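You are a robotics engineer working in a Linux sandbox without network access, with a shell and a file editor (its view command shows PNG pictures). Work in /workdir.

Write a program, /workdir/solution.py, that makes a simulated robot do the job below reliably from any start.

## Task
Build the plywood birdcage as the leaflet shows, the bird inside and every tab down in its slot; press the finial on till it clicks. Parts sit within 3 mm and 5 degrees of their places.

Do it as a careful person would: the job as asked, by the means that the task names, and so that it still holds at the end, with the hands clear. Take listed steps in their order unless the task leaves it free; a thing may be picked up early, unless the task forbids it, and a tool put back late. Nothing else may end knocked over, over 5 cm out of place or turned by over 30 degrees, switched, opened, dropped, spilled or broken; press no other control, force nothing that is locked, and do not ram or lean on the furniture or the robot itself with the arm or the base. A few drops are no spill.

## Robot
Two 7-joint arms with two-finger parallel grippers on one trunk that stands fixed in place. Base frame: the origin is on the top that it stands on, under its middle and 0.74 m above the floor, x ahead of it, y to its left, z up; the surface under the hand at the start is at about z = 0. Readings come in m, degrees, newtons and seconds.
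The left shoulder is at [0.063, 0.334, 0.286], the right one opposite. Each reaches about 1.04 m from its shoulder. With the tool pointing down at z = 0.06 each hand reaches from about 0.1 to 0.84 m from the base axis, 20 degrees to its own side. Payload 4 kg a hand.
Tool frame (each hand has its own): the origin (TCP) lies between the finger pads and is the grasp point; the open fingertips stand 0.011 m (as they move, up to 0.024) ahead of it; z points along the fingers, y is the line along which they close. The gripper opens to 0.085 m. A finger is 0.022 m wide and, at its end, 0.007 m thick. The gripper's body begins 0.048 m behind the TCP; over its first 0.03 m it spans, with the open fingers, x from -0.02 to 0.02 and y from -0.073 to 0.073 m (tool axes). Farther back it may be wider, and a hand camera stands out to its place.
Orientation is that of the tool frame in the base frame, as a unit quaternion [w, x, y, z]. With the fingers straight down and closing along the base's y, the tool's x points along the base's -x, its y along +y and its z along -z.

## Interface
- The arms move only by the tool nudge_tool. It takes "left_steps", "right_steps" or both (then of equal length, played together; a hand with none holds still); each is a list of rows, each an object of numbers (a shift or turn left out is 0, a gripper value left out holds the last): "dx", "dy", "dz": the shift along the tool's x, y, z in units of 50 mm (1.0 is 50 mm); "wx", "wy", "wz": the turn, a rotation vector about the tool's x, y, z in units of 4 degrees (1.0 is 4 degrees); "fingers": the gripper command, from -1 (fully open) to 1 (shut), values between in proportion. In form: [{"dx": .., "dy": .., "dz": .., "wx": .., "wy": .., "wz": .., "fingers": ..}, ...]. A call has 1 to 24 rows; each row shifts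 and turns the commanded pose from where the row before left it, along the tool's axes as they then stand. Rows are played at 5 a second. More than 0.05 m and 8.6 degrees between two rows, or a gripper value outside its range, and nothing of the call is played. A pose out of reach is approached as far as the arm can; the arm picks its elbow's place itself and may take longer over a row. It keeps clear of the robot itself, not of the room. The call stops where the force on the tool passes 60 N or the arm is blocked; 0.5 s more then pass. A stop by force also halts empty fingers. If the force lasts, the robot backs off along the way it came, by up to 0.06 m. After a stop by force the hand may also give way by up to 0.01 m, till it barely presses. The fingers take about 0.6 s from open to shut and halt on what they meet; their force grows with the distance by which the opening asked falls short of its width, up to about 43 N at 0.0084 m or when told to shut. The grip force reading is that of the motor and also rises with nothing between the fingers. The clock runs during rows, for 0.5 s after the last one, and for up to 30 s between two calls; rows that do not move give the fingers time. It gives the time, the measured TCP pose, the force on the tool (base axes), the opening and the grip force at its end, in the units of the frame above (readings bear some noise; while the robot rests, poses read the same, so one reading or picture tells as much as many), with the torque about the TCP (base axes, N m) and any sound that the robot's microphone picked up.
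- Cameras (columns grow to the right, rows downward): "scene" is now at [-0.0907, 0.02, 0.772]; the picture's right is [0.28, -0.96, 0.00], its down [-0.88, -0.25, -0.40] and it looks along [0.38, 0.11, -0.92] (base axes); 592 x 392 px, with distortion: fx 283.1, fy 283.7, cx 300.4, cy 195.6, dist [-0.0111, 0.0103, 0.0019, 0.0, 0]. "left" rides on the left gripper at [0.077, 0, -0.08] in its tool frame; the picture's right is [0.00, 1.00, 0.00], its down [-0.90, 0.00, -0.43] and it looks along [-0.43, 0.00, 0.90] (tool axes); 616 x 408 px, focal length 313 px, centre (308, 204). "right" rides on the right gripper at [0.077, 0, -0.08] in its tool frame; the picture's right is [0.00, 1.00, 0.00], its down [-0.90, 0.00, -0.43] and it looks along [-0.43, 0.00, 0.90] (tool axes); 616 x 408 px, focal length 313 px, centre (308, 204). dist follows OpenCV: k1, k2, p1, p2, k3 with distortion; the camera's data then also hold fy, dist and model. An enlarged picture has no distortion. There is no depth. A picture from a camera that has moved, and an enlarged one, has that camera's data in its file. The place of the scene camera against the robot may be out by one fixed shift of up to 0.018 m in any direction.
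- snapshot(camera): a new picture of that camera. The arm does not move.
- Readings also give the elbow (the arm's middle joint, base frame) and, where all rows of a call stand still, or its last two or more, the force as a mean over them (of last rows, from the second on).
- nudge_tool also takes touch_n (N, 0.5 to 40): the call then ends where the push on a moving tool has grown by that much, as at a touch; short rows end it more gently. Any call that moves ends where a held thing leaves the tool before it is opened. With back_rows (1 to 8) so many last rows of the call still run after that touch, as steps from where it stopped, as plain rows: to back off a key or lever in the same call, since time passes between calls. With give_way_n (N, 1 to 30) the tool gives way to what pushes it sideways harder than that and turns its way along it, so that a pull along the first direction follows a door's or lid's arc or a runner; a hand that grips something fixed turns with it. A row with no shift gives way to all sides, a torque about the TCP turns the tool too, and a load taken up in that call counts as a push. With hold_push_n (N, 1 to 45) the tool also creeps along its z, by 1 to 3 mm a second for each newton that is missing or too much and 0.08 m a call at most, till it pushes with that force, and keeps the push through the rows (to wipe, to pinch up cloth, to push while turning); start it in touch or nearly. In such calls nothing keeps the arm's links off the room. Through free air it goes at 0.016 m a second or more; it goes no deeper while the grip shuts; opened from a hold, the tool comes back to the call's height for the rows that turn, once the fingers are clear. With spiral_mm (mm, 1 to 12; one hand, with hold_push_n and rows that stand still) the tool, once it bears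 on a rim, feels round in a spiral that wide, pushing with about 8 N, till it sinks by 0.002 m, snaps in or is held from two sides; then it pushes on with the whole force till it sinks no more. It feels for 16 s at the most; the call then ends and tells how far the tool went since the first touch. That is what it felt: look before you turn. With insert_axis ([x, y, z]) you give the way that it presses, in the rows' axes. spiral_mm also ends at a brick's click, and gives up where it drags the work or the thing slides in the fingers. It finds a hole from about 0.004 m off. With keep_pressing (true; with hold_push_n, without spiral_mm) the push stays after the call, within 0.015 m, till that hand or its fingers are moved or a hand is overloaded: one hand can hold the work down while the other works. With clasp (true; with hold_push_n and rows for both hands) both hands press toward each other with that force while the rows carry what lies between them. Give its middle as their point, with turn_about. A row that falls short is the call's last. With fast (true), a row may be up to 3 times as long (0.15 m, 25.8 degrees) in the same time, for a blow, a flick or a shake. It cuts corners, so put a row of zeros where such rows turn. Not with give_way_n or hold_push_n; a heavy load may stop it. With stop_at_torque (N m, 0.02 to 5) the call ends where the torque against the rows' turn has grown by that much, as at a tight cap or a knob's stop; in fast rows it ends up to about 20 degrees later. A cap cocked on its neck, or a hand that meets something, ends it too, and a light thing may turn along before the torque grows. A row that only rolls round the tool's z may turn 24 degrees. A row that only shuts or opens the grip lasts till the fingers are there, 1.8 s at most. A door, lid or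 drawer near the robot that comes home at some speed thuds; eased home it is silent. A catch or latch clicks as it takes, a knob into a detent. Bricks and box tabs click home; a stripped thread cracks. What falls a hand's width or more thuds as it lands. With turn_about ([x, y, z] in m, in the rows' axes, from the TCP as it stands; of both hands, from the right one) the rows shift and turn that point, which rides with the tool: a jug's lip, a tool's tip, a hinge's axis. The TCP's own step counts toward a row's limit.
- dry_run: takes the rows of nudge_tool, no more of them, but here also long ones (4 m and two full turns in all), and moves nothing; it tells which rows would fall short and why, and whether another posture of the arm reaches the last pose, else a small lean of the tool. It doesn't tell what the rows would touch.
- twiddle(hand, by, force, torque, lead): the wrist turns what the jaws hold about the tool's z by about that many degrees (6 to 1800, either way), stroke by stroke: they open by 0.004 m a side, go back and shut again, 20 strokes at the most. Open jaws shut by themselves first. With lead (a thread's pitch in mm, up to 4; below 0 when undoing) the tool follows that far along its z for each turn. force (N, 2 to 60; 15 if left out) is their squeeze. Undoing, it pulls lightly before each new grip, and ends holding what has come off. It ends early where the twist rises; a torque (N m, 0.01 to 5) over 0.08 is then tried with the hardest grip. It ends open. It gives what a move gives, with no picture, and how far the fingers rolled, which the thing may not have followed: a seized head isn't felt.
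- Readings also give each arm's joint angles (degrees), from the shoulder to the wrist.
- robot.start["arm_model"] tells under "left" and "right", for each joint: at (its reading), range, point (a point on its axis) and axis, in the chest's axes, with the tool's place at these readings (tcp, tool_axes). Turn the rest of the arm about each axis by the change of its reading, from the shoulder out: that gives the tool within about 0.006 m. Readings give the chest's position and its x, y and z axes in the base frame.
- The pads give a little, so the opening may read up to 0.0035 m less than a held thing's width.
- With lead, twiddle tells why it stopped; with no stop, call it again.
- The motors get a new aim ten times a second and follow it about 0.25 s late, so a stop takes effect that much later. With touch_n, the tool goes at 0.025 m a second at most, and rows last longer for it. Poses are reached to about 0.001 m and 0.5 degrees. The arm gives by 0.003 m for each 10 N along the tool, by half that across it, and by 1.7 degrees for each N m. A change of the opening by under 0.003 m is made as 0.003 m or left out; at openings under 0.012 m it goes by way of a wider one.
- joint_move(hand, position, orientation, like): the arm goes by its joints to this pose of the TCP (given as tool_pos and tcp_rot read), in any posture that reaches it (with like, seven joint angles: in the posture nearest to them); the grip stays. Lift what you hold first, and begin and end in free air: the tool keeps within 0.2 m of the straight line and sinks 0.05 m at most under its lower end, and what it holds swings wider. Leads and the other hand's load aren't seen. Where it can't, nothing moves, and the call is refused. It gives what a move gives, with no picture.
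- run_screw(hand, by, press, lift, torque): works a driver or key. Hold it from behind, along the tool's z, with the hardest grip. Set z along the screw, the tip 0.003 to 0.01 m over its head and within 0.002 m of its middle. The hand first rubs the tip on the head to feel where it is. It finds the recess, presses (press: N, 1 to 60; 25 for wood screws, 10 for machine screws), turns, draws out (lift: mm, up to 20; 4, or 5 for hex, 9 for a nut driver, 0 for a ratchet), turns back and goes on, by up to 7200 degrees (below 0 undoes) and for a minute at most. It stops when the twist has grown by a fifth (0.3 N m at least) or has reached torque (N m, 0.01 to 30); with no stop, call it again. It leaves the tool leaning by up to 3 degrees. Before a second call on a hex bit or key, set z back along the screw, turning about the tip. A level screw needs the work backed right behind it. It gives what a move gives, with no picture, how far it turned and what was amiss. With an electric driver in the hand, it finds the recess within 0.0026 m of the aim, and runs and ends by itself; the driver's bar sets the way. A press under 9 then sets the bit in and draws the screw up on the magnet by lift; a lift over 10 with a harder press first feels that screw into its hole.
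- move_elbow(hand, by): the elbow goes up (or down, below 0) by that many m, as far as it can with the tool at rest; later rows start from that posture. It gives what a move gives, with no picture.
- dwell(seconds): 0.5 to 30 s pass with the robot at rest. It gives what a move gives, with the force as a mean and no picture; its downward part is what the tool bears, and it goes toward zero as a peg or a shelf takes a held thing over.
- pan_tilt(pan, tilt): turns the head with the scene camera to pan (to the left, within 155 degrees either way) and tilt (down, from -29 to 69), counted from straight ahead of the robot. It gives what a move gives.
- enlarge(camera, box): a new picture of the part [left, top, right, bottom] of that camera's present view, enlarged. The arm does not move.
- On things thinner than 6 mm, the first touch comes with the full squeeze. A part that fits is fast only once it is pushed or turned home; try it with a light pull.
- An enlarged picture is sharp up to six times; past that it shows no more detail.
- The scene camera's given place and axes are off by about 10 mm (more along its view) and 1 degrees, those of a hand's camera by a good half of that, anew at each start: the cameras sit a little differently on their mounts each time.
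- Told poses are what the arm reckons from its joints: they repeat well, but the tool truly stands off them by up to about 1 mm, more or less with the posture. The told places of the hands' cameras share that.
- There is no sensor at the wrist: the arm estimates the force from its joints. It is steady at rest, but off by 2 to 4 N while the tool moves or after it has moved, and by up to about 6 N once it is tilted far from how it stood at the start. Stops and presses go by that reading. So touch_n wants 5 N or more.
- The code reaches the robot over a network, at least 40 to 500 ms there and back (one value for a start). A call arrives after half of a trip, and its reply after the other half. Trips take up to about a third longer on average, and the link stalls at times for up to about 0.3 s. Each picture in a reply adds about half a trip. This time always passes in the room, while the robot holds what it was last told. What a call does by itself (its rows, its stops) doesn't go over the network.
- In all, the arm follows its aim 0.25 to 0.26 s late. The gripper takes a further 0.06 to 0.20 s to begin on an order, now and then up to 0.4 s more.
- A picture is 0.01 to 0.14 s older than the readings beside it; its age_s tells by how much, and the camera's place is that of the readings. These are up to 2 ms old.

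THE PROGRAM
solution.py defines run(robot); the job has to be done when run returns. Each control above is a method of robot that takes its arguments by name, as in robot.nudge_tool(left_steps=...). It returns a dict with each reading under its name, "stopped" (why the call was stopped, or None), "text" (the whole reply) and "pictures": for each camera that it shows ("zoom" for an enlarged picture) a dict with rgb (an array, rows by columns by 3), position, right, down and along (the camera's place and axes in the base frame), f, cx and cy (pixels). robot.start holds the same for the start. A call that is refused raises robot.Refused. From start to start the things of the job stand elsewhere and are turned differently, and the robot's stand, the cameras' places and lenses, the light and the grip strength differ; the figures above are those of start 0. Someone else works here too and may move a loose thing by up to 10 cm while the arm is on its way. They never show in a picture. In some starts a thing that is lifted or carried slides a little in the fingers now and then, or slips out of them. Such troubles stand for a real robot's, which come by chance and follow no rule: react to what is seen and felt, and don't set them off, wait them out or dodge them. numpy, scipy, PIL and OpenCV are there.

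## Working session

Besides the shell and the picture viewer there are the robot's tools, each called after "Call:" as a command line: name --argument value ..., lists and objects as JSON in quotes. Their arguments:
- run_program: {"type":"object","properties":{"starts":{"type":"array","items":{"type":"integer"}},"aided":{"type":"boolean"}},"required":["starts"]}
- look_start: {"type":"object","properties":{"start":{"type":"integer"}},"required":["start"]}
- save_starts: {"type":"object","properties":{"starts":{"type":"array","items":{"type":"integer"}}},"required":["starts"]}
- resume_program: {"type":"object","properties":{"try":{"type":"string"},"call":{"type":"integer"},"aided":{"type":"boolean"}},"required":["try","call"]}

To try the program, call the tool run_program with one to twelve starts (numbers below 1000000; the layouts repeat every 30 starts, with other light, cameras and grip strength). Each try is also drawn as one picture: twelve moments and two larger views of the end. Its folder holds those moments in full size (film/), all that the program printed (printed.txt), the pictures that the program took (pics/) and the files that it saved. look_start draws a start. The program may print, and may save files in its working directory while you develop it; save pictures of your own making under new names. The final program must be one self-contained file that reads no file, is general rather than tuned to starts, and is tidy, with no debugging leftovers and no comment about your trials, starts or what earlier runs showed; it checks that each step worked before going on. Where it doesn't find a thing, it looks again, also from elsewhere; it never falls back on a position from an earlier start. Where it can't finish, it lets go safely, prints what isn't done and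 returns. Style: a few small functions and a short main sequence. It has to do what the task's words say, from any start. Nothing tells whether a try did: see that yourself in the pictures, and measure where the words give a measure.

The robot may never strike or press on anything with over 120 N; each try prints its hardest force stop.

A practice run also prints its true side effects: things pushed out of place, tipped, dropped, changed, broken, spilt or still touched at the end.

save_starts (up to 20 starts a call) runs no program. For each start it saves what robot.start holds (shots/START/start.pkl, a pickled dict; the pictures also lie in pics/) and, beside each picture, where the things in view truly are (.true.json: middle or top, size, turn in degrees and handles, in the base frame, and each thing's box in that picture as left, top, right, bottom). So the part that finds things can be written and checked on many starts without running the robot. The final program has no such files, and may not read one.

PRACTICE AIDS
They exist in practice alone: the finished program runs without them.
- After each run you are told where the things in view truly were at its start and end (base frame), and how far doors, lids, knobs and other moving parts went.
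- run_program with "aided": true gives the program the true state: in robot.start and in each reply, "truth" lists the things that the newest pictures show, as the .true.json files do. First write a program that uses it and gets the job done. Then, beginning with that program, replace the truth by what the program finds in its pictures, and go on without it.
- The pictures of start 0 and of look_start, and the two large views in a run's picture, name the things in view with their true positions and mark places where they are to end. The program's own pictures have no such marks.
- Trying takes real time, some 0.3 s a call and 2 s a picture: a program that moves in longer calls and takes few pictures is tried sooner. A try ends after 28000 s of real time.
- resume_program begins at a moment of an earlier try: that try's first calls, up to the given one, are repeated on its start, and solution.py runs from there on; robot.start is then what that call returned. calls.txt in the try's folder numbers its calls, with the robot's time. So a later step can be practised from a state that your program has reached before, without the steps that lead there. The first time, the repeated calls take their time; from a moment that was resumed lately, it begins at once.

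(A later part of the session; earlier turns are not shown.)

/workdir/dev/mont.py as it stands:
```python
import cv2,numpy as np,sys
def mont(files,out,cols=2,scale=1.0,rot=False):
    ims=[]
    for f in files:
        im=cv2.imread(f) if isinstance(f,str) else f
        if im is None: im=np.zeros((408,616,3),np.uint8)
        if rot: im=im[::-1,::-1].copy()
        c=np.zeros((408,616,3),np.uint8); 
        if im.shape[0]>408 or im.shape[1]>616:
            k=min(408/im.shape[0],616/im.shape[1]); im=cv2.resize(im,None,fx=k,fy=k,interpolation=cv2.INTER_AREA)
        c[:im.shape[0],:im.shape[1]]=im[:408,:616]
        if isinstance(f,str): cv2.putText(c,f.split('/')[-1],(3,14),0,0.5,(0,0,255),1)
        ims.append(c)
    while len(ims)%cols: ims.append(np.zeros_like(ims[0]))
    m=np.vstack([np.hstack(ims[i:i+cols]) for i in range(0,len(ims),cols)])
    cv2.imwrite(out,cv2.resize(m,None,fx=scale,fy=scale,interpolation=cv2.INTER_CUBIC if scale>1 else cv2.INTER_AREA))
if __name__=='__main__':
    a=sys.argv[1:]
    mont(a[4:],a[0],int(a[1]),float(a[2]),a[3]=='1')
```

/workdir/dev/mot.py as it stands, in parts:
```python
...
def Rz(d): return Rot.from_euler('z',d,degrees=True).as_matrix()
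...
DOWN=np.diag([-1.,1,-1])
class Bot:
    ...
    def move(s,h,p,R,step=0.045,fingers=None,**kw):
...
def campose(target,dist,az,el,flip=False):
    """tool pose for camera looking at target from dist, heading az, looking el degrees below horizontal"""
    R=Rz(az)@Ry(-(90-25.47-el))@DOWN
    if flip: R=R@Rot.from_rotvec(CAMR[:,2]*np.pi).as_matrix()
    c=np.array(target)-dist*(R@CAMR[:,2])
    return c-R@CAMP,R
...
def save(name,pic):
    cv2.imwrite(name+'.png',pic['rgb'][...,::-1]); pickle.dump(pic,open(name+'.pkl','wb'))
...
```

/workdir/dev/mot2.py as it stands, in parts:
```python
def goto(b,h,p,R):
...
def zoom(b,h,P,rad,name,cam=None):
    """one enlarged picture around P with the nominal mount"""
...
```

Call:
run_program --starts '[0]' --aided true

```text
start 0: the program ran to its end; ended at 122 s after 45 calls; force stops 0; side effects: none; picture: runs/006_start0/film.png
truly, at the start (base frame, m): cage plinth middle [0.333, 0.126, 0.009], turned -162.0 degrees; cage door middle [0.18, 0.29, 0.06], turned -63.0 degrees; cage side middle [0.234, 0.316, 0.06], turned -63.0 degrees; cage side middle [0.287, 0.343, 0.06], turned -63.0 degrees; cage side middle [0.341, 0.37, 0.06], turned -63.0 degrees; yellow bird middle [0.377, -0.066, 0.04], turned -74.0 degrees; roof frame middle [0.298, -0.116, 0.025], turned -74.0 degrees; slotted arch middle [0.437, -0.076, 0.035], turned -74.0 degrees; spiked arch middle [0.495, -0.059, 0.04], turned -74.0 degrees; yellow finial middle [0.223, 0.053, 0.008], turned 25.0 degrees; parts board middle [0.377, -0.093, 0.011], turned -74.0 degrees; slotted stand middle [0.261, 0.33, 0.009], turned -63.0 degrees; birdcage leaflet middle [0.647, 0.117, 0.133], turned -90.0 degrees; dark arm middle [0.388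, -0.268, 0.008], turned 0.0 degrees; button tin middle [0.383, 0.7, 0.008], turned -110.0 degrees; tape dispenser middle [0.678, 0.63, 0.036], turned -76.0 degrees
truly, at the end (base frame, m): cage plinth middle [0.333, 0.126, 0.009], turned -162.0 degrees; cage door middle [0.18, 0.29, 0.06], turned -63.0 degrees; cage side middle [0.234, 0.316, 0.06], turned -63.0 degrees; cage side middle [0.287, 0.343, 0.06], turned -63.0 degrees; cage side middle [0.341, 0.37, 0.06], turned -63.0 degrees; yellow bird middle [0.377, -0.066, 0.04], turned -74.0 degrees; roof frame middle [0.298, -0.116, 0.025], turned -74.0 degrees; slotted arch middle [0.437, -0.076, 0.035], turned -74.0 degrees; spiked arch middle [0.495, -0.059, 0.04], turned -74.0 degrees; yellow finial middle [0.223, 0.053, 0.008], turned 25.0 degrees; winder foot middle [0.368, -0.573, 0.01], turned -90.0 degrees; cross foot middle [0.368, -0.398, 0.01], turned 0.0 degrees; button tin middle [0.383, 0.7, 0.008], turned -110.0 degrees; slotted stand middle [0.261, 0.33, 0.009], turned -63.0 degrees; red peg middle [0.433, -0.753, 0.031], turned -90.0 degrees; tall peg middle [0.493, -0.753, 0.057], turned -90.0 degrees
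truly, parts that move: pink mailer right inner wall turns from 90 (shut) to 0 (open) degrees: 0 at the start, 0 to 0 on the way, 0 at the end
   3.] J [56.8, 23.6, -2.1, 114.3, 0.8, 18.7, 0.9]
right jm dt 3.9 None err [-0.09 -0.5   0.01] [ 0.11 -0.14  0.11] want [ 55.  39.   0.  73.  -0.  69. -55.] J [55.3, 38.5, 0.4, 73.0, -0.3, 68.5, -54.8]
right jm dt 3.0 None err [-0.39  0.2   0.18] [-0.22 -0.07 -0.05] want [ 75.  33.  -0.  97.  31.  48. -96.] J [75.5, 33.1, 0.4, 96.4, 30.7, 48.6, -95.5]
right jm dt 2.6 None err [-0.05 -0.34 -0.29] [ 0.03  0.08 -0.  ] want [  55.   33.   -0.   83.   -0.   64. -115.] J [55.3, 32.9, 1.1, 83.3, -0.8, 63.7, -114.0]
right jm dt 2.0 None err [-0.1   0.16 -0.22] [-0.04 -0.24 -0.06] want [  71.   51.   -0.   60.   17.   85. -135.] J [72.2, 51.0, 1.4, 60.1, 16.7, 85.0, -135.0]
right jm dt 15.0 None err [ 0.1  0.2 -0.2] [ 0.08 -0.24 -0.16] want [-49.  -3.   0. 101.   0.  81. 139.] J [-38.9, -3.1, 10.1, 101.6, 0.3, 81.4, 138.7]
left jm dt 4.3 None err [-0.11 -0.5  -0.49] [ 0.11  0.14 -0.11] want [ 41.   9.  -0. 121.   0.  50. 139.] J [37.2, 9.3, -4.8, 120.6, 1.1, 50.3, 137.4]
left jm dt 2.1 None err [ 0.19  0.2  -0.42] [0.05 0.07 0.22] want [ 25.  33.  -0.  96. -10.  72. 160.] J [23.7, 33.3, -2.4, 96.3, -9.2, 71.9, 158.3]
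left jm dt 5.1 None err [-0.25 -0.04 -0.19] [0.07 0.07 0.  ] want [ 44.  14.   0. 114.   0.  52.  76.] J [46.0, 13.9, 2.9, 114.2, -0.9, 52.0, 77.3]
left jm dt 3.6 None err [ 0.1  -0.34 -0.22] [0.03 0.13 0.02] want [ 11.  21.  -0. 118. -29.  52. 129.] J [9.0, 21.7, -3.0, 118.1, -27.4, 51.5, 127.4]
left jm dt 6.4 None err [ 0.25 -0.04 -0.29] [-0.01  0.24 -0.1 ] want [ 39.  18.  -0. 109.   0.  54.  21.] J [40.1, 17.8, 1.4, 108.6, -0.7, 53.8, 21.7]
left jm dt 4.2 None err [ 0.2  -0.14 -0.42] [-0.04  0.15 -0.23] want [ 20.   6.  -0. 142. -49.  20.  85.] J [14.1, 6.2, -5.6, 142.0, -47.6, 19.9, 84.1]
left jm dt 6.9 None err [ 0.01  0.2  -0.09] [-0.    0.08 -0.34] want [ 33.  17.   0. 109.  -0.  53. -33.] J [33.6, 17.2, 1.4, 109.4, -0.6, 53.5, -31.6]
left jm dt 4.4 None err [ 0.11  0.3  -0.52] [-0.09  0.04 -0.14] want [  59.    9.   -0.  138.   46.   28. -100.] J [61.6, 8.8, 2.8, 138.2, 45.4, 27.7, -98.6]
left jm dt 3.3 None err [ 0.65  0.24 -0.19] [ 0.18 -0.06  0.26] want [ 29.  13.  -0. 116.  -0.  51. -89.] J [30.6, 12.7, 1.7, 115.8, -0.4, 51.4, -89.0]
left jm dt 3.4 None err [ 0.3   0.64 -0.02] [ 0.03 -0.22  0.  ] want [  60.   25.   -0.  112.   24.   57. -135.] J [60.5, 24.7, 1.1, 112.5, 24.0, 57.2, -135.2]
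left jm dt 15.0 None err [-0.1 -0.4  0. ] [-0.08  0.24  0.16] want [-49.  -3.   0. 101.  -0.  81. 139.] J [-44.3, -2.8, 4.7, 101.3, 0.4, 81.7, 138.8]
```

```bash
cd /workdir; cat > dev/vis.py <<'E'
import numpy as np, cv2, pickle
from scipy.spatial.transform import Rotation as Rot
from scipy.optimize import least_squares
from scipy.ndimage import map_coordinates, gaussian_filter1d
def T_(R=np.eye(3),p=(0,0,0)):
    T=np.eye(4); T[:3,:3]=R; T[:3,3]=p; return T
def V(x): return T_(Rot.from_rotvec(x[3:6]).as_matrix(),x[:3])
def camT(pic):
    R=np.stack([pic['right'],pic['down'],pic['along']],1); U,_,W=np.linalg.svd(R); return T_(U@W,pic['position'])
def ap(T,P): return P@T[:3,:3].T+T[:3,3]
def pj(pic,Pc): return np.stack([pic['cx']+pic['f']*Pc[...,0]/Pc[...,2],pic['cy']+pic['f']*Pc[...,1]/Pc[...,2]],-1)
def rect(cx,cy,w,h): return np.array([[cx-w/2,cy-h/2],[cx+w/2,cy-h/2],[cx+w/2,cy+h/2],[cx-w/2,cy+h/2]])
def samp(poly,z,n):
    P=[];D=[]
    for a,b in zip(poly,np.roll(poly,-1,0)):
        k=n(np.linalg.norm(b-a))
        for t in (np.arange(k)+1)/(k+1):
            P.append([*(a+(b-a)*t),z]); D.append([*((b-a)/np.linalg.norm(b-a)),0])
    return np.array(P),np.array(D)
def search(pic,img,uv,nrm,rng,pol=0,sig=1.0):
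    s=np.arange(-rng-3,rng+3.01,0.5)
    tan=np.stack([-nrm[:,1],nrm[:,0]],1)
    prof=0
    for o in(-1.5,0,1.5):
        xy=uv[:,None]+nrm[:,None]*s[None,:,None]+o*tan[:,None]
        prof=prof+map_coordinates(img,[xy[...,1],xy[...,0]],order=1,mode='nearest')/3
    g=gaussian_filter1d(prof,sig*2,axis=1,order=1)*2
    g=np.abs(g) if np.isscalar(pol) and pol==0 else g*np.reshape(pol,(-1,1))
    g[:,:6]=0; g[:,-6:]=0
    i=g.argmax(1); r=np.arange(len(i)); a,b,c=g[r,i-1],g[r,i],g[r,np.minimum(i+1,len(s)-1)]
    d=s[i]+0.5*0.5*(a-c)/np.minimum(a-2*b+c,-1e-9)
    h,w=img.shape; ok=(uv[:,0]>3)&(uv[:,0]<w-4)&(uv[:,1]>3)&(uv[:,1]<h-4)&(i>6)&(i<len(s)-7)
    return d,b*ok
E
cat > dev/cal1.py <<'E'
import sys; sys.path.insert(0,'dev')
from vis import *; from mot import Rz,quat2R
from mont import mont
np.set_printoptions(precision=3,suppress=True,linewidth=150)
def model(g):
    L,W,O,r=g; P=[];D=[];S=[]
    for k in range(4):
        p,d=samp(rect(0,O,L,W),0,lambda l:20 if l>0.01 else 1); R=Rz(90*k); P.append(p@R.T); D.append(d@R.T); S+=[1]*len(p)
    a=np.arange(16)/16*2*np.pi; P.append(np.stack([r*np.cos(a),r*np.sin(a),0*a],1)); D.append(np.stack([-np.sin(a),np.cos(a),0*a],1)); S+=[1]*16
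    p,d=samp(rect(0,0,.116,.116),0,lambda l:30); P.append(p);D.append(d);S+=[0]*len(p)
    return np.vstack(P),np.vstack(D),np.array(S)
g=np.array([0.045,0.0046,0.042,0.0033])
run=sys.argv[1]; TP=T_(Rz(-162),[0.333,0.126,0.018])
res={}; ov=[]
for h in('right','left'):
  for k in range(10):
    try: pic=pickle.load(open(f'{run}/cal_{h}{k}.pkl','rb'))
    except: continue
    img=pic['rgb'].astype(float).mean(2); T=np.linalg.inv(camT(pic))@TP; gg=g.copy()
    for it,rng in enumerate((22,14,8,4,3,2)):
        P,D,S=model(gg); uv=pj(pic,ap(T,P)); t=pj(pic,ap(T,P+1e-4*D))-uv; t/=np.linalg.norm(t,axis=1)[:,None]; n=np.stack([-t[:,1],t[:,0]],1)
        d,b=search(pic,img,uv,n,rng); ok=(b>2)&((S==1)|(it>2)); tgt=uv+n*d[:,None]
        def f(x):
            P=model(gg+(x[6:] if it>3 else 0))[0]; return (((pj(pic,ap(T@V(x),P))-tgt)*n).sum(1))[ok]
        r=least_squares(f,np.zeros(10),loss='cauchy',f_scale=max(0.3,rng/6),x_scale=1e-3); T=T@V(r.x); gg+=r.x[6:]*(it>3)
    W=camT(pic)@T
    print(h,k,'f',pic['f'],'g',gg*1000,'rms',np.median(np.abs(r.fun)).round(3),'pos',W[:3,3]*1000,'rot',Rot.from_matrix(W[:3,:3]).as_euler('xyz',degrees=True))
    Tt=T_(pic['tool'][1],pic['tool'][0]); M=np.linalg.inv(Tt)@camT(pic); 
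    if k<3: print('    mount',M[:3,3]*1000,M[:3,2])
    res[h,k]=(pic,T)
    im=pic['rgb'][...,::-1].copy()
    for u in pj(pic,ap(T,model(gg)[0])): cv2.circle(im,(int(u[0]*16),int(u[1]*16)),12,(0,255,0),-1,cv2.LINE_AA,4)
    ov.append(im)
mont(ov[:4],'pics/a.png',2,1.2)
pickle.dump(res,open('cal.pkl','wb'))
for h in('right','left'):
    L=[v for k,v in res.items() if k[0]==h]
    def f(x):
        o=[]
        for pic,T in L:
            E=np.linalg.inv(TP@V(x[6:12]))@camT(pic)@V(x[:6])@T
            o+=list(E[:3,3]*1000)+list(Rot.from_matrix(E[:3,:3]).as_rotvec()*100)
        return np.array(o)
    r=least_squares(f,np.zeros(12)); print(h,'mount',r.x[:3]*1000,np.degrees(r.x[3:6]),'plinth',(TP@V(r.x[6:]))[:3,3]*1000,np.degrees(r.x[9:])); print(r.fun.reshape(-1,6)*[1,1,1,.573,.573,.573])
E
python3 dev/cal1.py runs/006_start0
```

```text
right 0 f 671.7 g [44.845  4.339 42.08   3.256] rms 0.102 pos [336.414 119.935   4.513] rot [   0.241   -0.587 -161.678]
    mount [ 75.542  -0.158 -79.251] [-0.429 -0.001  0.903]
right 1 f 574.8 g [44.968  4.518 41.922  3.513] rms 0.082 pos [331.242 119.743   5.029] rot [   0.254   -0.233 -161.575]
    mount [ 75.089  -0.446 -79.963] [-0.431 -0.002  0.902]
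right 2 f 671.7 g [44.955  4.364 42.072  3.293] rms 0.089 pos [330.4   120.372   4.811] rot [  -0.333   -0.265 -161.594]
    mount [ 75.892   1.041 -79.57 ] [-0.431  0.001  0.902]
right 3 f 577.4 g [44.991  4.567 41.901  3.477] rms 0.07 pos [328.031 124.93    5.174] rot [   0.136   -0.059 -161.55 ]
right 4 f 671.7 g [44.945  4.34  42.14   3.265] rms 0.087 pos [327.676 125.517   3.961] rot [  -0.032    0.011 -161.578]
right 5 f 574.8 g [44.959  4.552 41.92   3.478] rms 0.068 pos [330.73  130.033   5.2  ] rot [   0.034    0.109 -161.552]
right 6 f 671.7 g [44.939  4.315 42.105  3.218] rms 0.081 pos [331.281 130.354   4.456] rot [  -0.108    0.378 -161.676]
right 7 f 577.4 g [44.975  4.574 41.908  3.506] rms 0.078 pos [336.969 130.305   5.041] rot [   0.079    0.268 -161.566]
right 8 f 671.7 g [42.794  4.467 42.007  2.199] rms 0.158 pos [337.743 128.635   4.759] rot [   5.837    1.902 -162.132]
right 9 f 574.8 g [45.     4.606 41.889  3.472] rms 0.059 pos [340.177 125.398   5.035] rot [   0.296    0.195 -161.572]
left 0 f 671.7 g [44.917  4.375 42.074  3.277] rms 0.089 pos [332.626 123.152  16.604] rot [   0.251   -0.221 -161.281]
    mount [ 77.757  -0.896 -79.546] [-0.431 -0.001  0.902]
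left 1 f 577.4 g [44.976  4.536 41.941  3.501] rms 0.07 pos [332.652 122.756  16.932] rot [   0.086    0.163 -161.237]
    mount [ 77.31   -1.262 -79.543] [-0.432 -0.001  0.902]
left 2 f 671.7 g [45.181  4.436 42.253  3.318] rms 0.118 pos [333.656 125.     14.918] rot [  -0.203    0.349 -161.207]
    mount [ 77.914   0.028 -79.578] [-0.428 -0.     0.904]
left 3 f 574.8 g [44.961  4.591 41.921  3.455] rms 0.061 pos [333.333 123.736  17.042] rot [  -0.056    0.067 -161.238]
left 4 f 671.7 g [44.925  4.364 42.099  3.281] rms 0.079 pos [332.504 125.591  16.728] rot [   0.161    0.03  -161.198]
left 5 f 574.8 g [45.013  4.632 41.905  3.477] rms 0.061 pos [333.028 125.153  17.07 ] rot [   0.029   -0.097 -161.237]
left 6 f 671.7 g [44.951  4.353 42.095  3.292] rms 0.087 pos [331.079 125.782  16.459] rot [  -0.096    0.077 -161.302]
left 7 f 574.8 g [45.014  4.601 41.928  3.509] rms 0.065 pos [331.764 125.519  16.843] rot [   0.179   -0.064 -161.228]
left 8 f 671.7 g [45.028  4.385 42.137  3.283] rms 0.093 pos [330.35  124.073  16.321] rot [   0.238   -0.141 -161.178]
left 9 f 574.8 g [44.978  4.58  41.932  3.476] rms 0.065 pos [330.632 125.116  16.892] rot [   0.373    0.035 -161.242]
right mount [  4.377  -0.573 -13.554] [-0.902  0.195  0.579] plinth [333.941 124.965  18.567] [ 0.809  0.078 -0.16 ]
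[[-0.351 -0.308 -0.161 -0.691  0.325  0.043]
 [-0.194 -0.064  0.053 -0.482  0.616  0.012]
 [ 0.003 -0.035  0.161 -0.35   0.262  0.124]
 [-0.107 -0.095  0.227  0.166  0.259  0.037]
 [ 0.57   0.047 -0.66   0.077 -0.455  0.146]
 [ 0.068 -0.033  0.274 -0.011 -0.494  0.041]
 [ 0.418 -0.162 -0.17  -0.791 -0.689  0.049]
 [-0.184 -0.098  0.124 -0.808 -0.733  0.024]
 [ 0.056  0.982  0.08   4.243  1.191 -0.494]
 [-0.277 -0.234  0.073 -1.353 -0.28   0.019]]
left mount [ 1.975  0.313 -1.7  ] [ 0.089 -0.143  0.498] plinth [331.98  124.374  18.173] [0.114 0.028 0.259]
[[ 0.186 -0.113 -0.089  0.028 -0.307 -0.049]
 [-0.424  0.393  0.46   0.064  0.012  0.001]
 [-0.3   -0.445 -1.774 -0.32   0.199  0.023]
 [-0.071  0.099  0.574 -0.015  0.056  0.001]
 [ 0.19   0.104  0.038  0.153 -0.063  0.033]
 [ 0.071 -0.008  0.603 -0.019  0.017  0.002]
 [ 0.006 -0.145 -0.235 -0.099  0.106 -0.071]
 [ 0.147  0.186  0.374 -0.024  0.034  0.011]
 [ 0.157  0.132 -0.376  0.128 -0.045  0.052]
 [ 0.038 -0.202  0.424  0.105 -0.008 -0.003]]
```

View /workdir/pics/a.png

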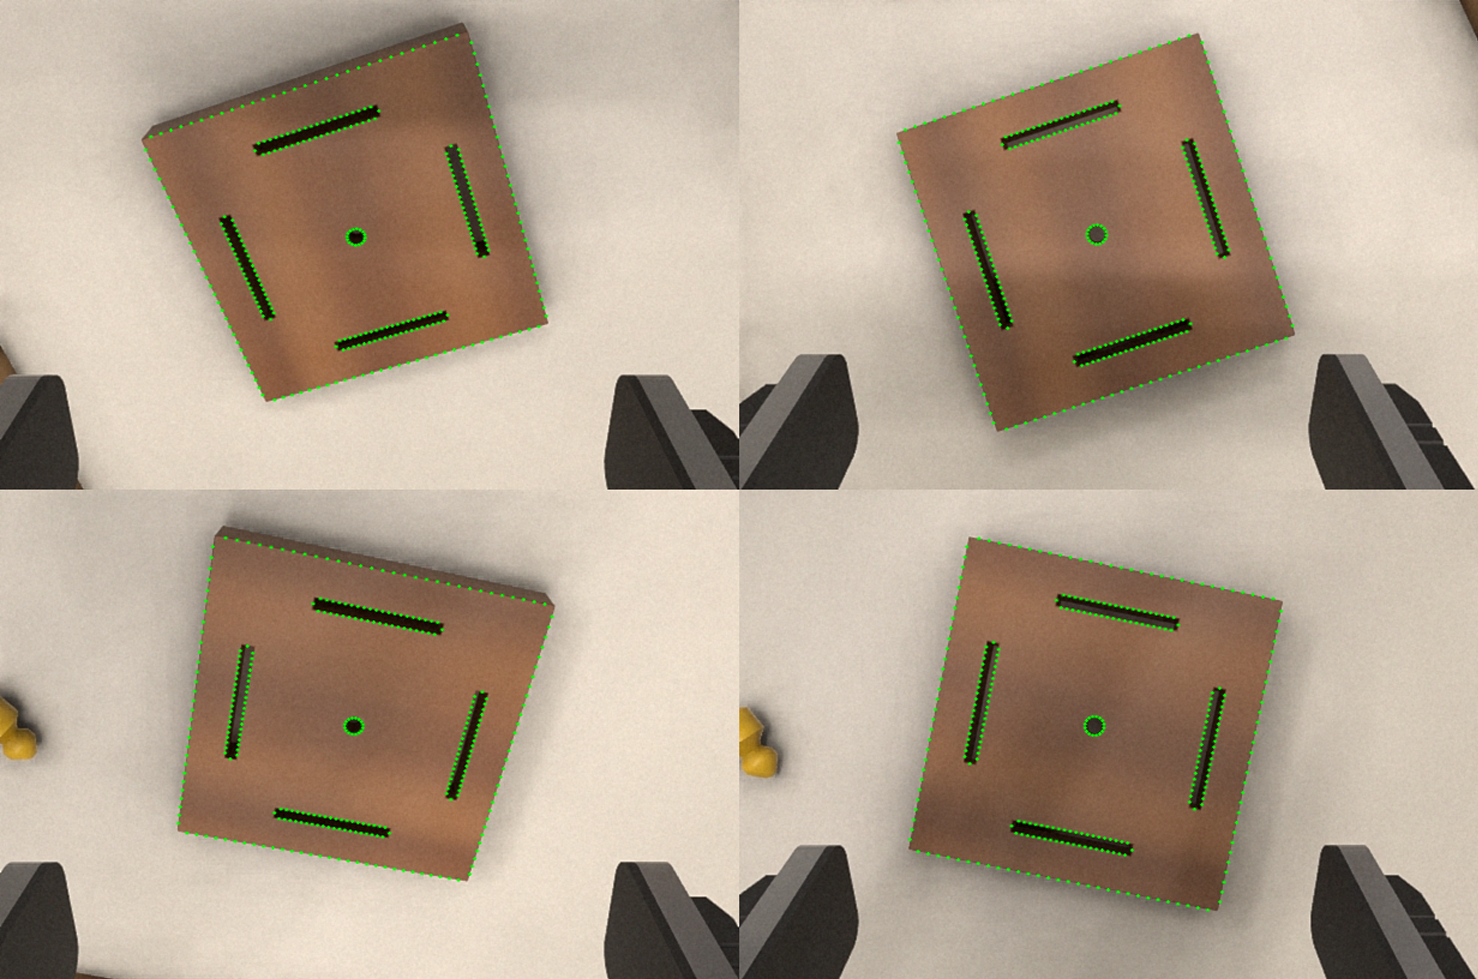

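```bash
cd /workdir; cat >> dev/mot2.py <<'E'
def grip(b,h,v,n=1):
    b.last=b.r.nudge_tool(**{h+'_steps':[dict(fingers=v)]*n})
    print(h,'grip',v,'gap',b.last[h+'_finger_gap'],'f',b.last[h+'_finger_force'],'F',b.last[h+'_contact_force'],b.last['stopped'])
E
cat > dev/ex1.py <<'E'
def run(robot):
    b=Bot(robot)
    T={t['name']:t for t in robot.start['truth']}
    save('open_r',robot.snapshot(camera='right')['pictures']['right'])
    goto(b,'left',[0.25,0.55,0.35],Rz(-60)@DOWN)
    for name,z,yaw,dz in(('cage door',0.105,-63+180,0.045),('yellow bird',0.072,-74,0.03),('slotted arch',0.066,-74,0.03),('spiked arch',0.066,-74,0.03),('roof frame',0.038,-74+180,0.03)):
        c=np.array(T[name]['centre']); R=Rz(yaw)@DOWN; p=np.array([c[0],c[1],z]); n=name.split()[0]+name.split()[1][:1]
        if name=='roof frame': p-=R[:,1]*0.04
        goto(b,'right',p+[0,0,0.15],R)
        grip(b,'right',0.3 if name!='roof frame' else 0.0)
        b.move('right',p+[0,0,0.06],R); zoom(b,'right',c,0.06,n+'_pre')
        b.move('right',p,R,step=0.015,touch_n=10)
        grip(b,'right',1)
        print(b.last['text'])
        b.move('right',p+[0,0,0.03],R,step=0.01)
        b.move('right',p+[0,0,0.15],R)
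        save(n+'_held',robot.snapshot(camera='right')['pictures']['right'])
        H=np.array([0.38,0.0,0.27])
        goto(b,'right',H,Rz(180)@DOWN)
        tg=H-[0,0,dz]
        pp,RR=campose(tg,0.27,-90,5 if name!='roof frame' else -10)
        if goto(b,'left',pp,RR):
            zoom(b,'left',tg,0.07 if name=='cage door' else 0.045,n+'_side'); zoom(b,'left',tg-[0,0,dz*0.8],0.03,n+'_side2')
        print([t for t in b.last['truth'] if t['name']==name])
        goto(b,'left',[0.25,0.55,0.35],Rz(-60)@DOWN)
        goto(b,'right',p+[0,0,0.15],R)
        b.move('right',p+[0,0,0.025],R);b.move('right',p,R,step=0.01,touch_n=10)
        print(b.last['text'])
        grip(b,'right',0.3 if name!='roof frame' else 0.0)
        b.move('right',p+[0,0,0.15],R)
E
cat dev/mot.py dev/kin.py dev/mot2.py dev/ex1.py > solution.py
```

```text
(no output)
```

Call:
run_program --starts '[0]' --aided true

```text
start 0: the program ran to its end; ended at 216 s after 97 calls; force stops 0; side effects: none; picture: runs/007_start0/film.png
truly, at the start (base frame, m): cage plinth middle [0.333, 0.126, 0.009], turned -162.0 degrees; cage door middle [0.18, 0.29, 0.06], turned -63.0 degrees; cage side middle [0.234, 0.316, 0.06], turned -63.0 degrees; cage side middle [0.287, 0.343, 0.06], turned -63.0 degrees; cage side middle [0.341, 0.37, 0.06], turned -63.0 degrees; yellow bird middle [0.377, -0.066, 0.04], turned -74.0 degrees; roof frame middle [0.298, -0.116, 0.025], turned -74.0 degrees; slotted arch middle [0.437, -0.076, 0.035], turned -74.0 degrees; spiked arch middle [0.495, -0.059, 0.04], turned -74.0 degrees; yellow finial middle [0.223, 0.053, 0.008], turned 25.0 degrees; parts board middle [0.377, -0.093, 0.011], turned -74.0 degrees; slotted stand middle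 [0.261, 0.33, 0.009], turned -63.0 degrees; birdcage leaflet middle [0.647, 0.117, 0.133], turned -90.0 degrees; dark arm middle [0.388, -0.268, 0.008], turned 0.0 degrees; button tin middle [0.383, 0.7, 0.008], turned -110.0 degrees; tape dispenser middle [0.678, 0.63, 0.036], turned -76.0 degrees
truly, at the end (base frame, m): cage plinth middle [0.333, 0.126, 0.009], turned -162.0 degrees; cage door middle [0.18, 0.29, 0.06], turned -63.0 degrees; cage side middle [0.234, 0.316, 0.06], turned -63.0 degrees; cage side middle [0.287, 0.343, 0.06], turned -63.0 degrees; cage side middle [0.341, 0.37, 0.06], turned -63.0 degrees; yellow bird middle [0.377, -0.066, 0.04], turned -85.0 degrees; roof frame middle [0.303, -0.115, 0.025], turned -74.0 degrees; slotted arch middle [0.437, -0.076, 0.035], turned -74.0 degrees; spiked arch middle [0.495, -0.059, 0.04], turned -74.0 degrees; yellow finial middle [0.223, 0.053, 0.008], turned 25.0 degrees; parts board middle [0.377, -0.093, 0.011], turned -74.0 degrees; dark arm middle [0.388, -0.268, 0.008], turned 0.0 degrees; pale arm middle [0.388, -0.333, 0.008], turned 0.0 degrees; cross foot middle [0.368, -0.398, 0.01], turned 0.0 degrees; birdcage leaflet middle [0.647, 0.117, 0.133], turned -90.0 degrees; button tin middle [0.383, 0.7, 0.008], turned -110.0 degrees
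truly, parts that move: pink mailer right inner wall turns from 90 (shut) to 0 (open) degrees: 0 at the start, 0 to 0 on the way, 0 at the end
5, 29.4, 0.8, 122.4, -0.8, 28.0, -111.9] []
right err mm [0.55 0.57 0.5 ] deg [-0.3  -0.21  0.26] F [-0.2, -1.5, -1.3] J [40.7, 15.1, 1.8, 113.0, -0.3, 51.9, -112.6] []
right jm dt 4.4 None err [-0.1  0.4 -0.5] [-0.11 -0.11  0.11] want [ 46.  22.   0.  85.  -0.  72. -46.] J [45.2, 22.5, -0.9, 85.2, 0.5, 72.4, -46.2]
left jm dt 4.0 None err [-0.1  -0.08  0.1 ] [ 0.04 -0.1  -0.13] want [-23.  36.  -0. 125. -63.  82. -17.] J [-23.3, 35.9, 0.0, 125.4, -63.2, 82.4, -17.2]
[{'name': 'roof frame', 'centre': [0.303, -0.115, 0.025], 'size': [0.108, 0.108, 0.006], 'yaw': -74.0, 'tilt': 0, 'foot_top_z': [0.022, 0.028]}]
left jm dt 4.4 None err [0.6 0.3 0.1] [ 0.2  -0.11 -0.  ] want [-49.  -3.   0. 101.  -0.  81. -71.] J [-45.1, -3.0, 4.0, 101.5, 0.3, 81.3, -70.9]
right jm dt 4.2 None err [ 0.05 -0.33  0.  ] [0.16 0.02 0.1 ] want [  39.   15.   -0.  113.   -0.   52. -113.] J [39.7, 15.0, 1.3, 113.3, -0.7, 51.6, -112.0]
right err mm [-0.55 -0.53 -0.4 ] deg [-0.34  0.12  0.1 ] F [0.1, -1.1, -0.7] J [40.4, 30.0, 1.7, 122.2, -1.5, 28.1, -111.4] []
STOP stopped in row 3 (right hand): the force on the tool changed by as much as was asked; the commanded pose now lies on the row's line, as far along as the tool got
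right err mm [ 0.55  0.37 14.  ] deg [-0.25  0.05  0.1 ] F [0.6, -1.6, 0.3] J [40.4, 31.6, 1.8, 122.5, -1.8, 26.2, -111.2] []
clock: 213.8
left_tool_pos: [0.2507, 0.5501, 0.3498]
left_tcp_rot: [0.0, 0.501, 0.866, 0.001]
left_contact_force: [-1.1, 0.6, -1.5]
left_moment: [-0.1, -0.3, -0.03]
left_finger_gap: 0.0851
left_finger_force: 0.1
left_joint angles: [-45.1, -2.9, 3.9, 101.5, 0.3, 81.3, -71.0]
left_elbow: [0.0411, 0.319, 0.7059]
right_tool_pos: [0.337, -0.1046, 0.052]
right_tcp_rot: [0.002, 0.799, -0.601, 0.001]
right_contact_force: [0.6, -1.6, 0.3]
right_moment: [0.22, 0.08, 0.12]
right_finger_gap: 0.0
right_finger_force: 32.9
right_joint angles: [40.4, 31.6, 1.8, 122.5, -1.8, 26.2, -111.2]
right_elbow: [0.2311, -0.191, 0.6439]
right joints allow a turn about the tool's z of: [130.0, -360.0]
chest position: [0.0002, 0.0, 0.2859]
chest axes: [[1.0, 0.0, 0.0], [0.0, 1.0, 0.0], [0.0, 0.0, 1.0]]
head pan, tilt: [16.1, 66.4]
stopped in row 3 (right hand): the force on the tool changed by as much as was asked; the commanded pose now lies on the row's line, as far along as the tool got
right grip 0.0 gap 0.0429 f 0.0 F [0.9, -2.2, -0.2] None
right err mm [-0.85 -1.23  0.  ] deg [ 0.39 -0.44  0.1 ] F [0.5, -0.5, -1.6] J [41.3, 14.5, 3.1, 113.9, -1.1, 51.0, -111.6] []
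```

```bash
cd /workdir/runs/007_start0; grep -E "grip|STOP|REFUS|name|sound|heard" printed.txt | cut -c1-220; python3 ../../dev/mont.py ../../pics/a.png 3 1 0 caged_pre.png caged_held.png open_r.png yellowb_pre.png yellowb_held.png slotteda_held.png spikeda_held.png rooff_pre.png rooff_held.png;  python3 ../../dev/mont.py ../../pics/b.png 3 1 1 caged_side.png caged_side2.png yellowb_side.png slotteda_side.png slotteda_side2.png yellowb_side2.png spikeda_side.png spikeda_side2.png
```

```text
right grip 0.3 gap 0.0296 f 0.0 F [1.4, -0.6, 0.7] None
right grip 1 gap 0.0042 f 39.2 F [1.2, -0.5, 0.9] None
[{'name': 'cage door', 'centre': [0.38, 0.0, 0.223], 'size': [0.078, 0.004, 0.11], 'yaw': 0.0, 'tilt': 0, 'foot_top_z': [0.168, 0.278]}]
STOP stopped in row 3 (right hand): the force on the tool changed by as much as was asked; the commanded pose now lies on the row's line, as far along as the tool got
right grip 0.3 gap 0.03 f 0.2 F [0.5, -0.6, -1.2] None
right grip 0.3 gap 0.03 f 0.0 F [0.3, -0.8, -0.6] None
right grip 1 gap 0.0061 f 42.2 F [0.9, -0.8, 0.5] None
[{'name': 'yellow bird', 'centre': [0.381, 0.0, 0.238], 'size': [0.048, 0.012, 0.069], 'yaw': 180.0, 'tilt': 0, 'foot_top_z': [0.203, 0.273]}]
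right grip 0.3 gap 0.03 f 0.2 F [-0.5, -0.8, -0.8] None
right grip 0.3 gap 0.03 f 0.1 F [0.5, -1.2, -0.3] None
right grip 1 gap 0.0042 f 39.6 F [1.1, -1.1, -0.6] None
[{'name': 'slotted arch', 'centre': [0.381, -0.001, 0.239], 'size': [0.1, 0.004, 0.053], 'yaw': -180.0, 'tilt': 0, 'foot_top_z': [0.212, 0.265]}]
right grip 0.3 gap 0.03 f 0.0 F [-1.2, -1.6, -0.4] None
right grip 0.3 gap 0.03 f 0.0 F [-0.9, -0.5, -0.8] None
right grip 1 gap 0.0042 f 39.4 F [0.5, -1.0, 0.0] None
[{'name': 'spiked arch', 'centre': [0.381, 0.0, 0.243], 'size': [0.1, 0.004, 0.062], 'yaw': -180.0, 'tilt': 0, 'foot_top_z': [0.211, 0.274]}]
right grip 0.3 gap 0.03 f 0.0 F [0.1, -1.8, -0.2] None
right grip 0.0 gap 0.0429 f 0.0 F [-0.1, -0.4, -1.7] None
STOP stopped in row 4 (right hand): the force on the tool changed by as much as was asked; the commanded pose now lies on the row's line, as far along as the tool got
right grip 1 gap 0.0 f 32.8 F [-1.2, -1.3, 3.6] None
[{'name': 'roof frame', 'centre': [0.303, -0.115, 0.025], 'size': [0.108, 0.108, 0.006], 'yaw': -74.0, 'tilt': 0, 'foot_top_z': [0.022, 0.028]}]
STOP stopped in row 3 (right hand): the force on the tool changed by as much as was asked; the commanded pose now lies on the row's line, as far along as the tool got
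right grip 0.0 gap 0.0429 f 0.0 F [0.9, -2.2, -0.2] None
```

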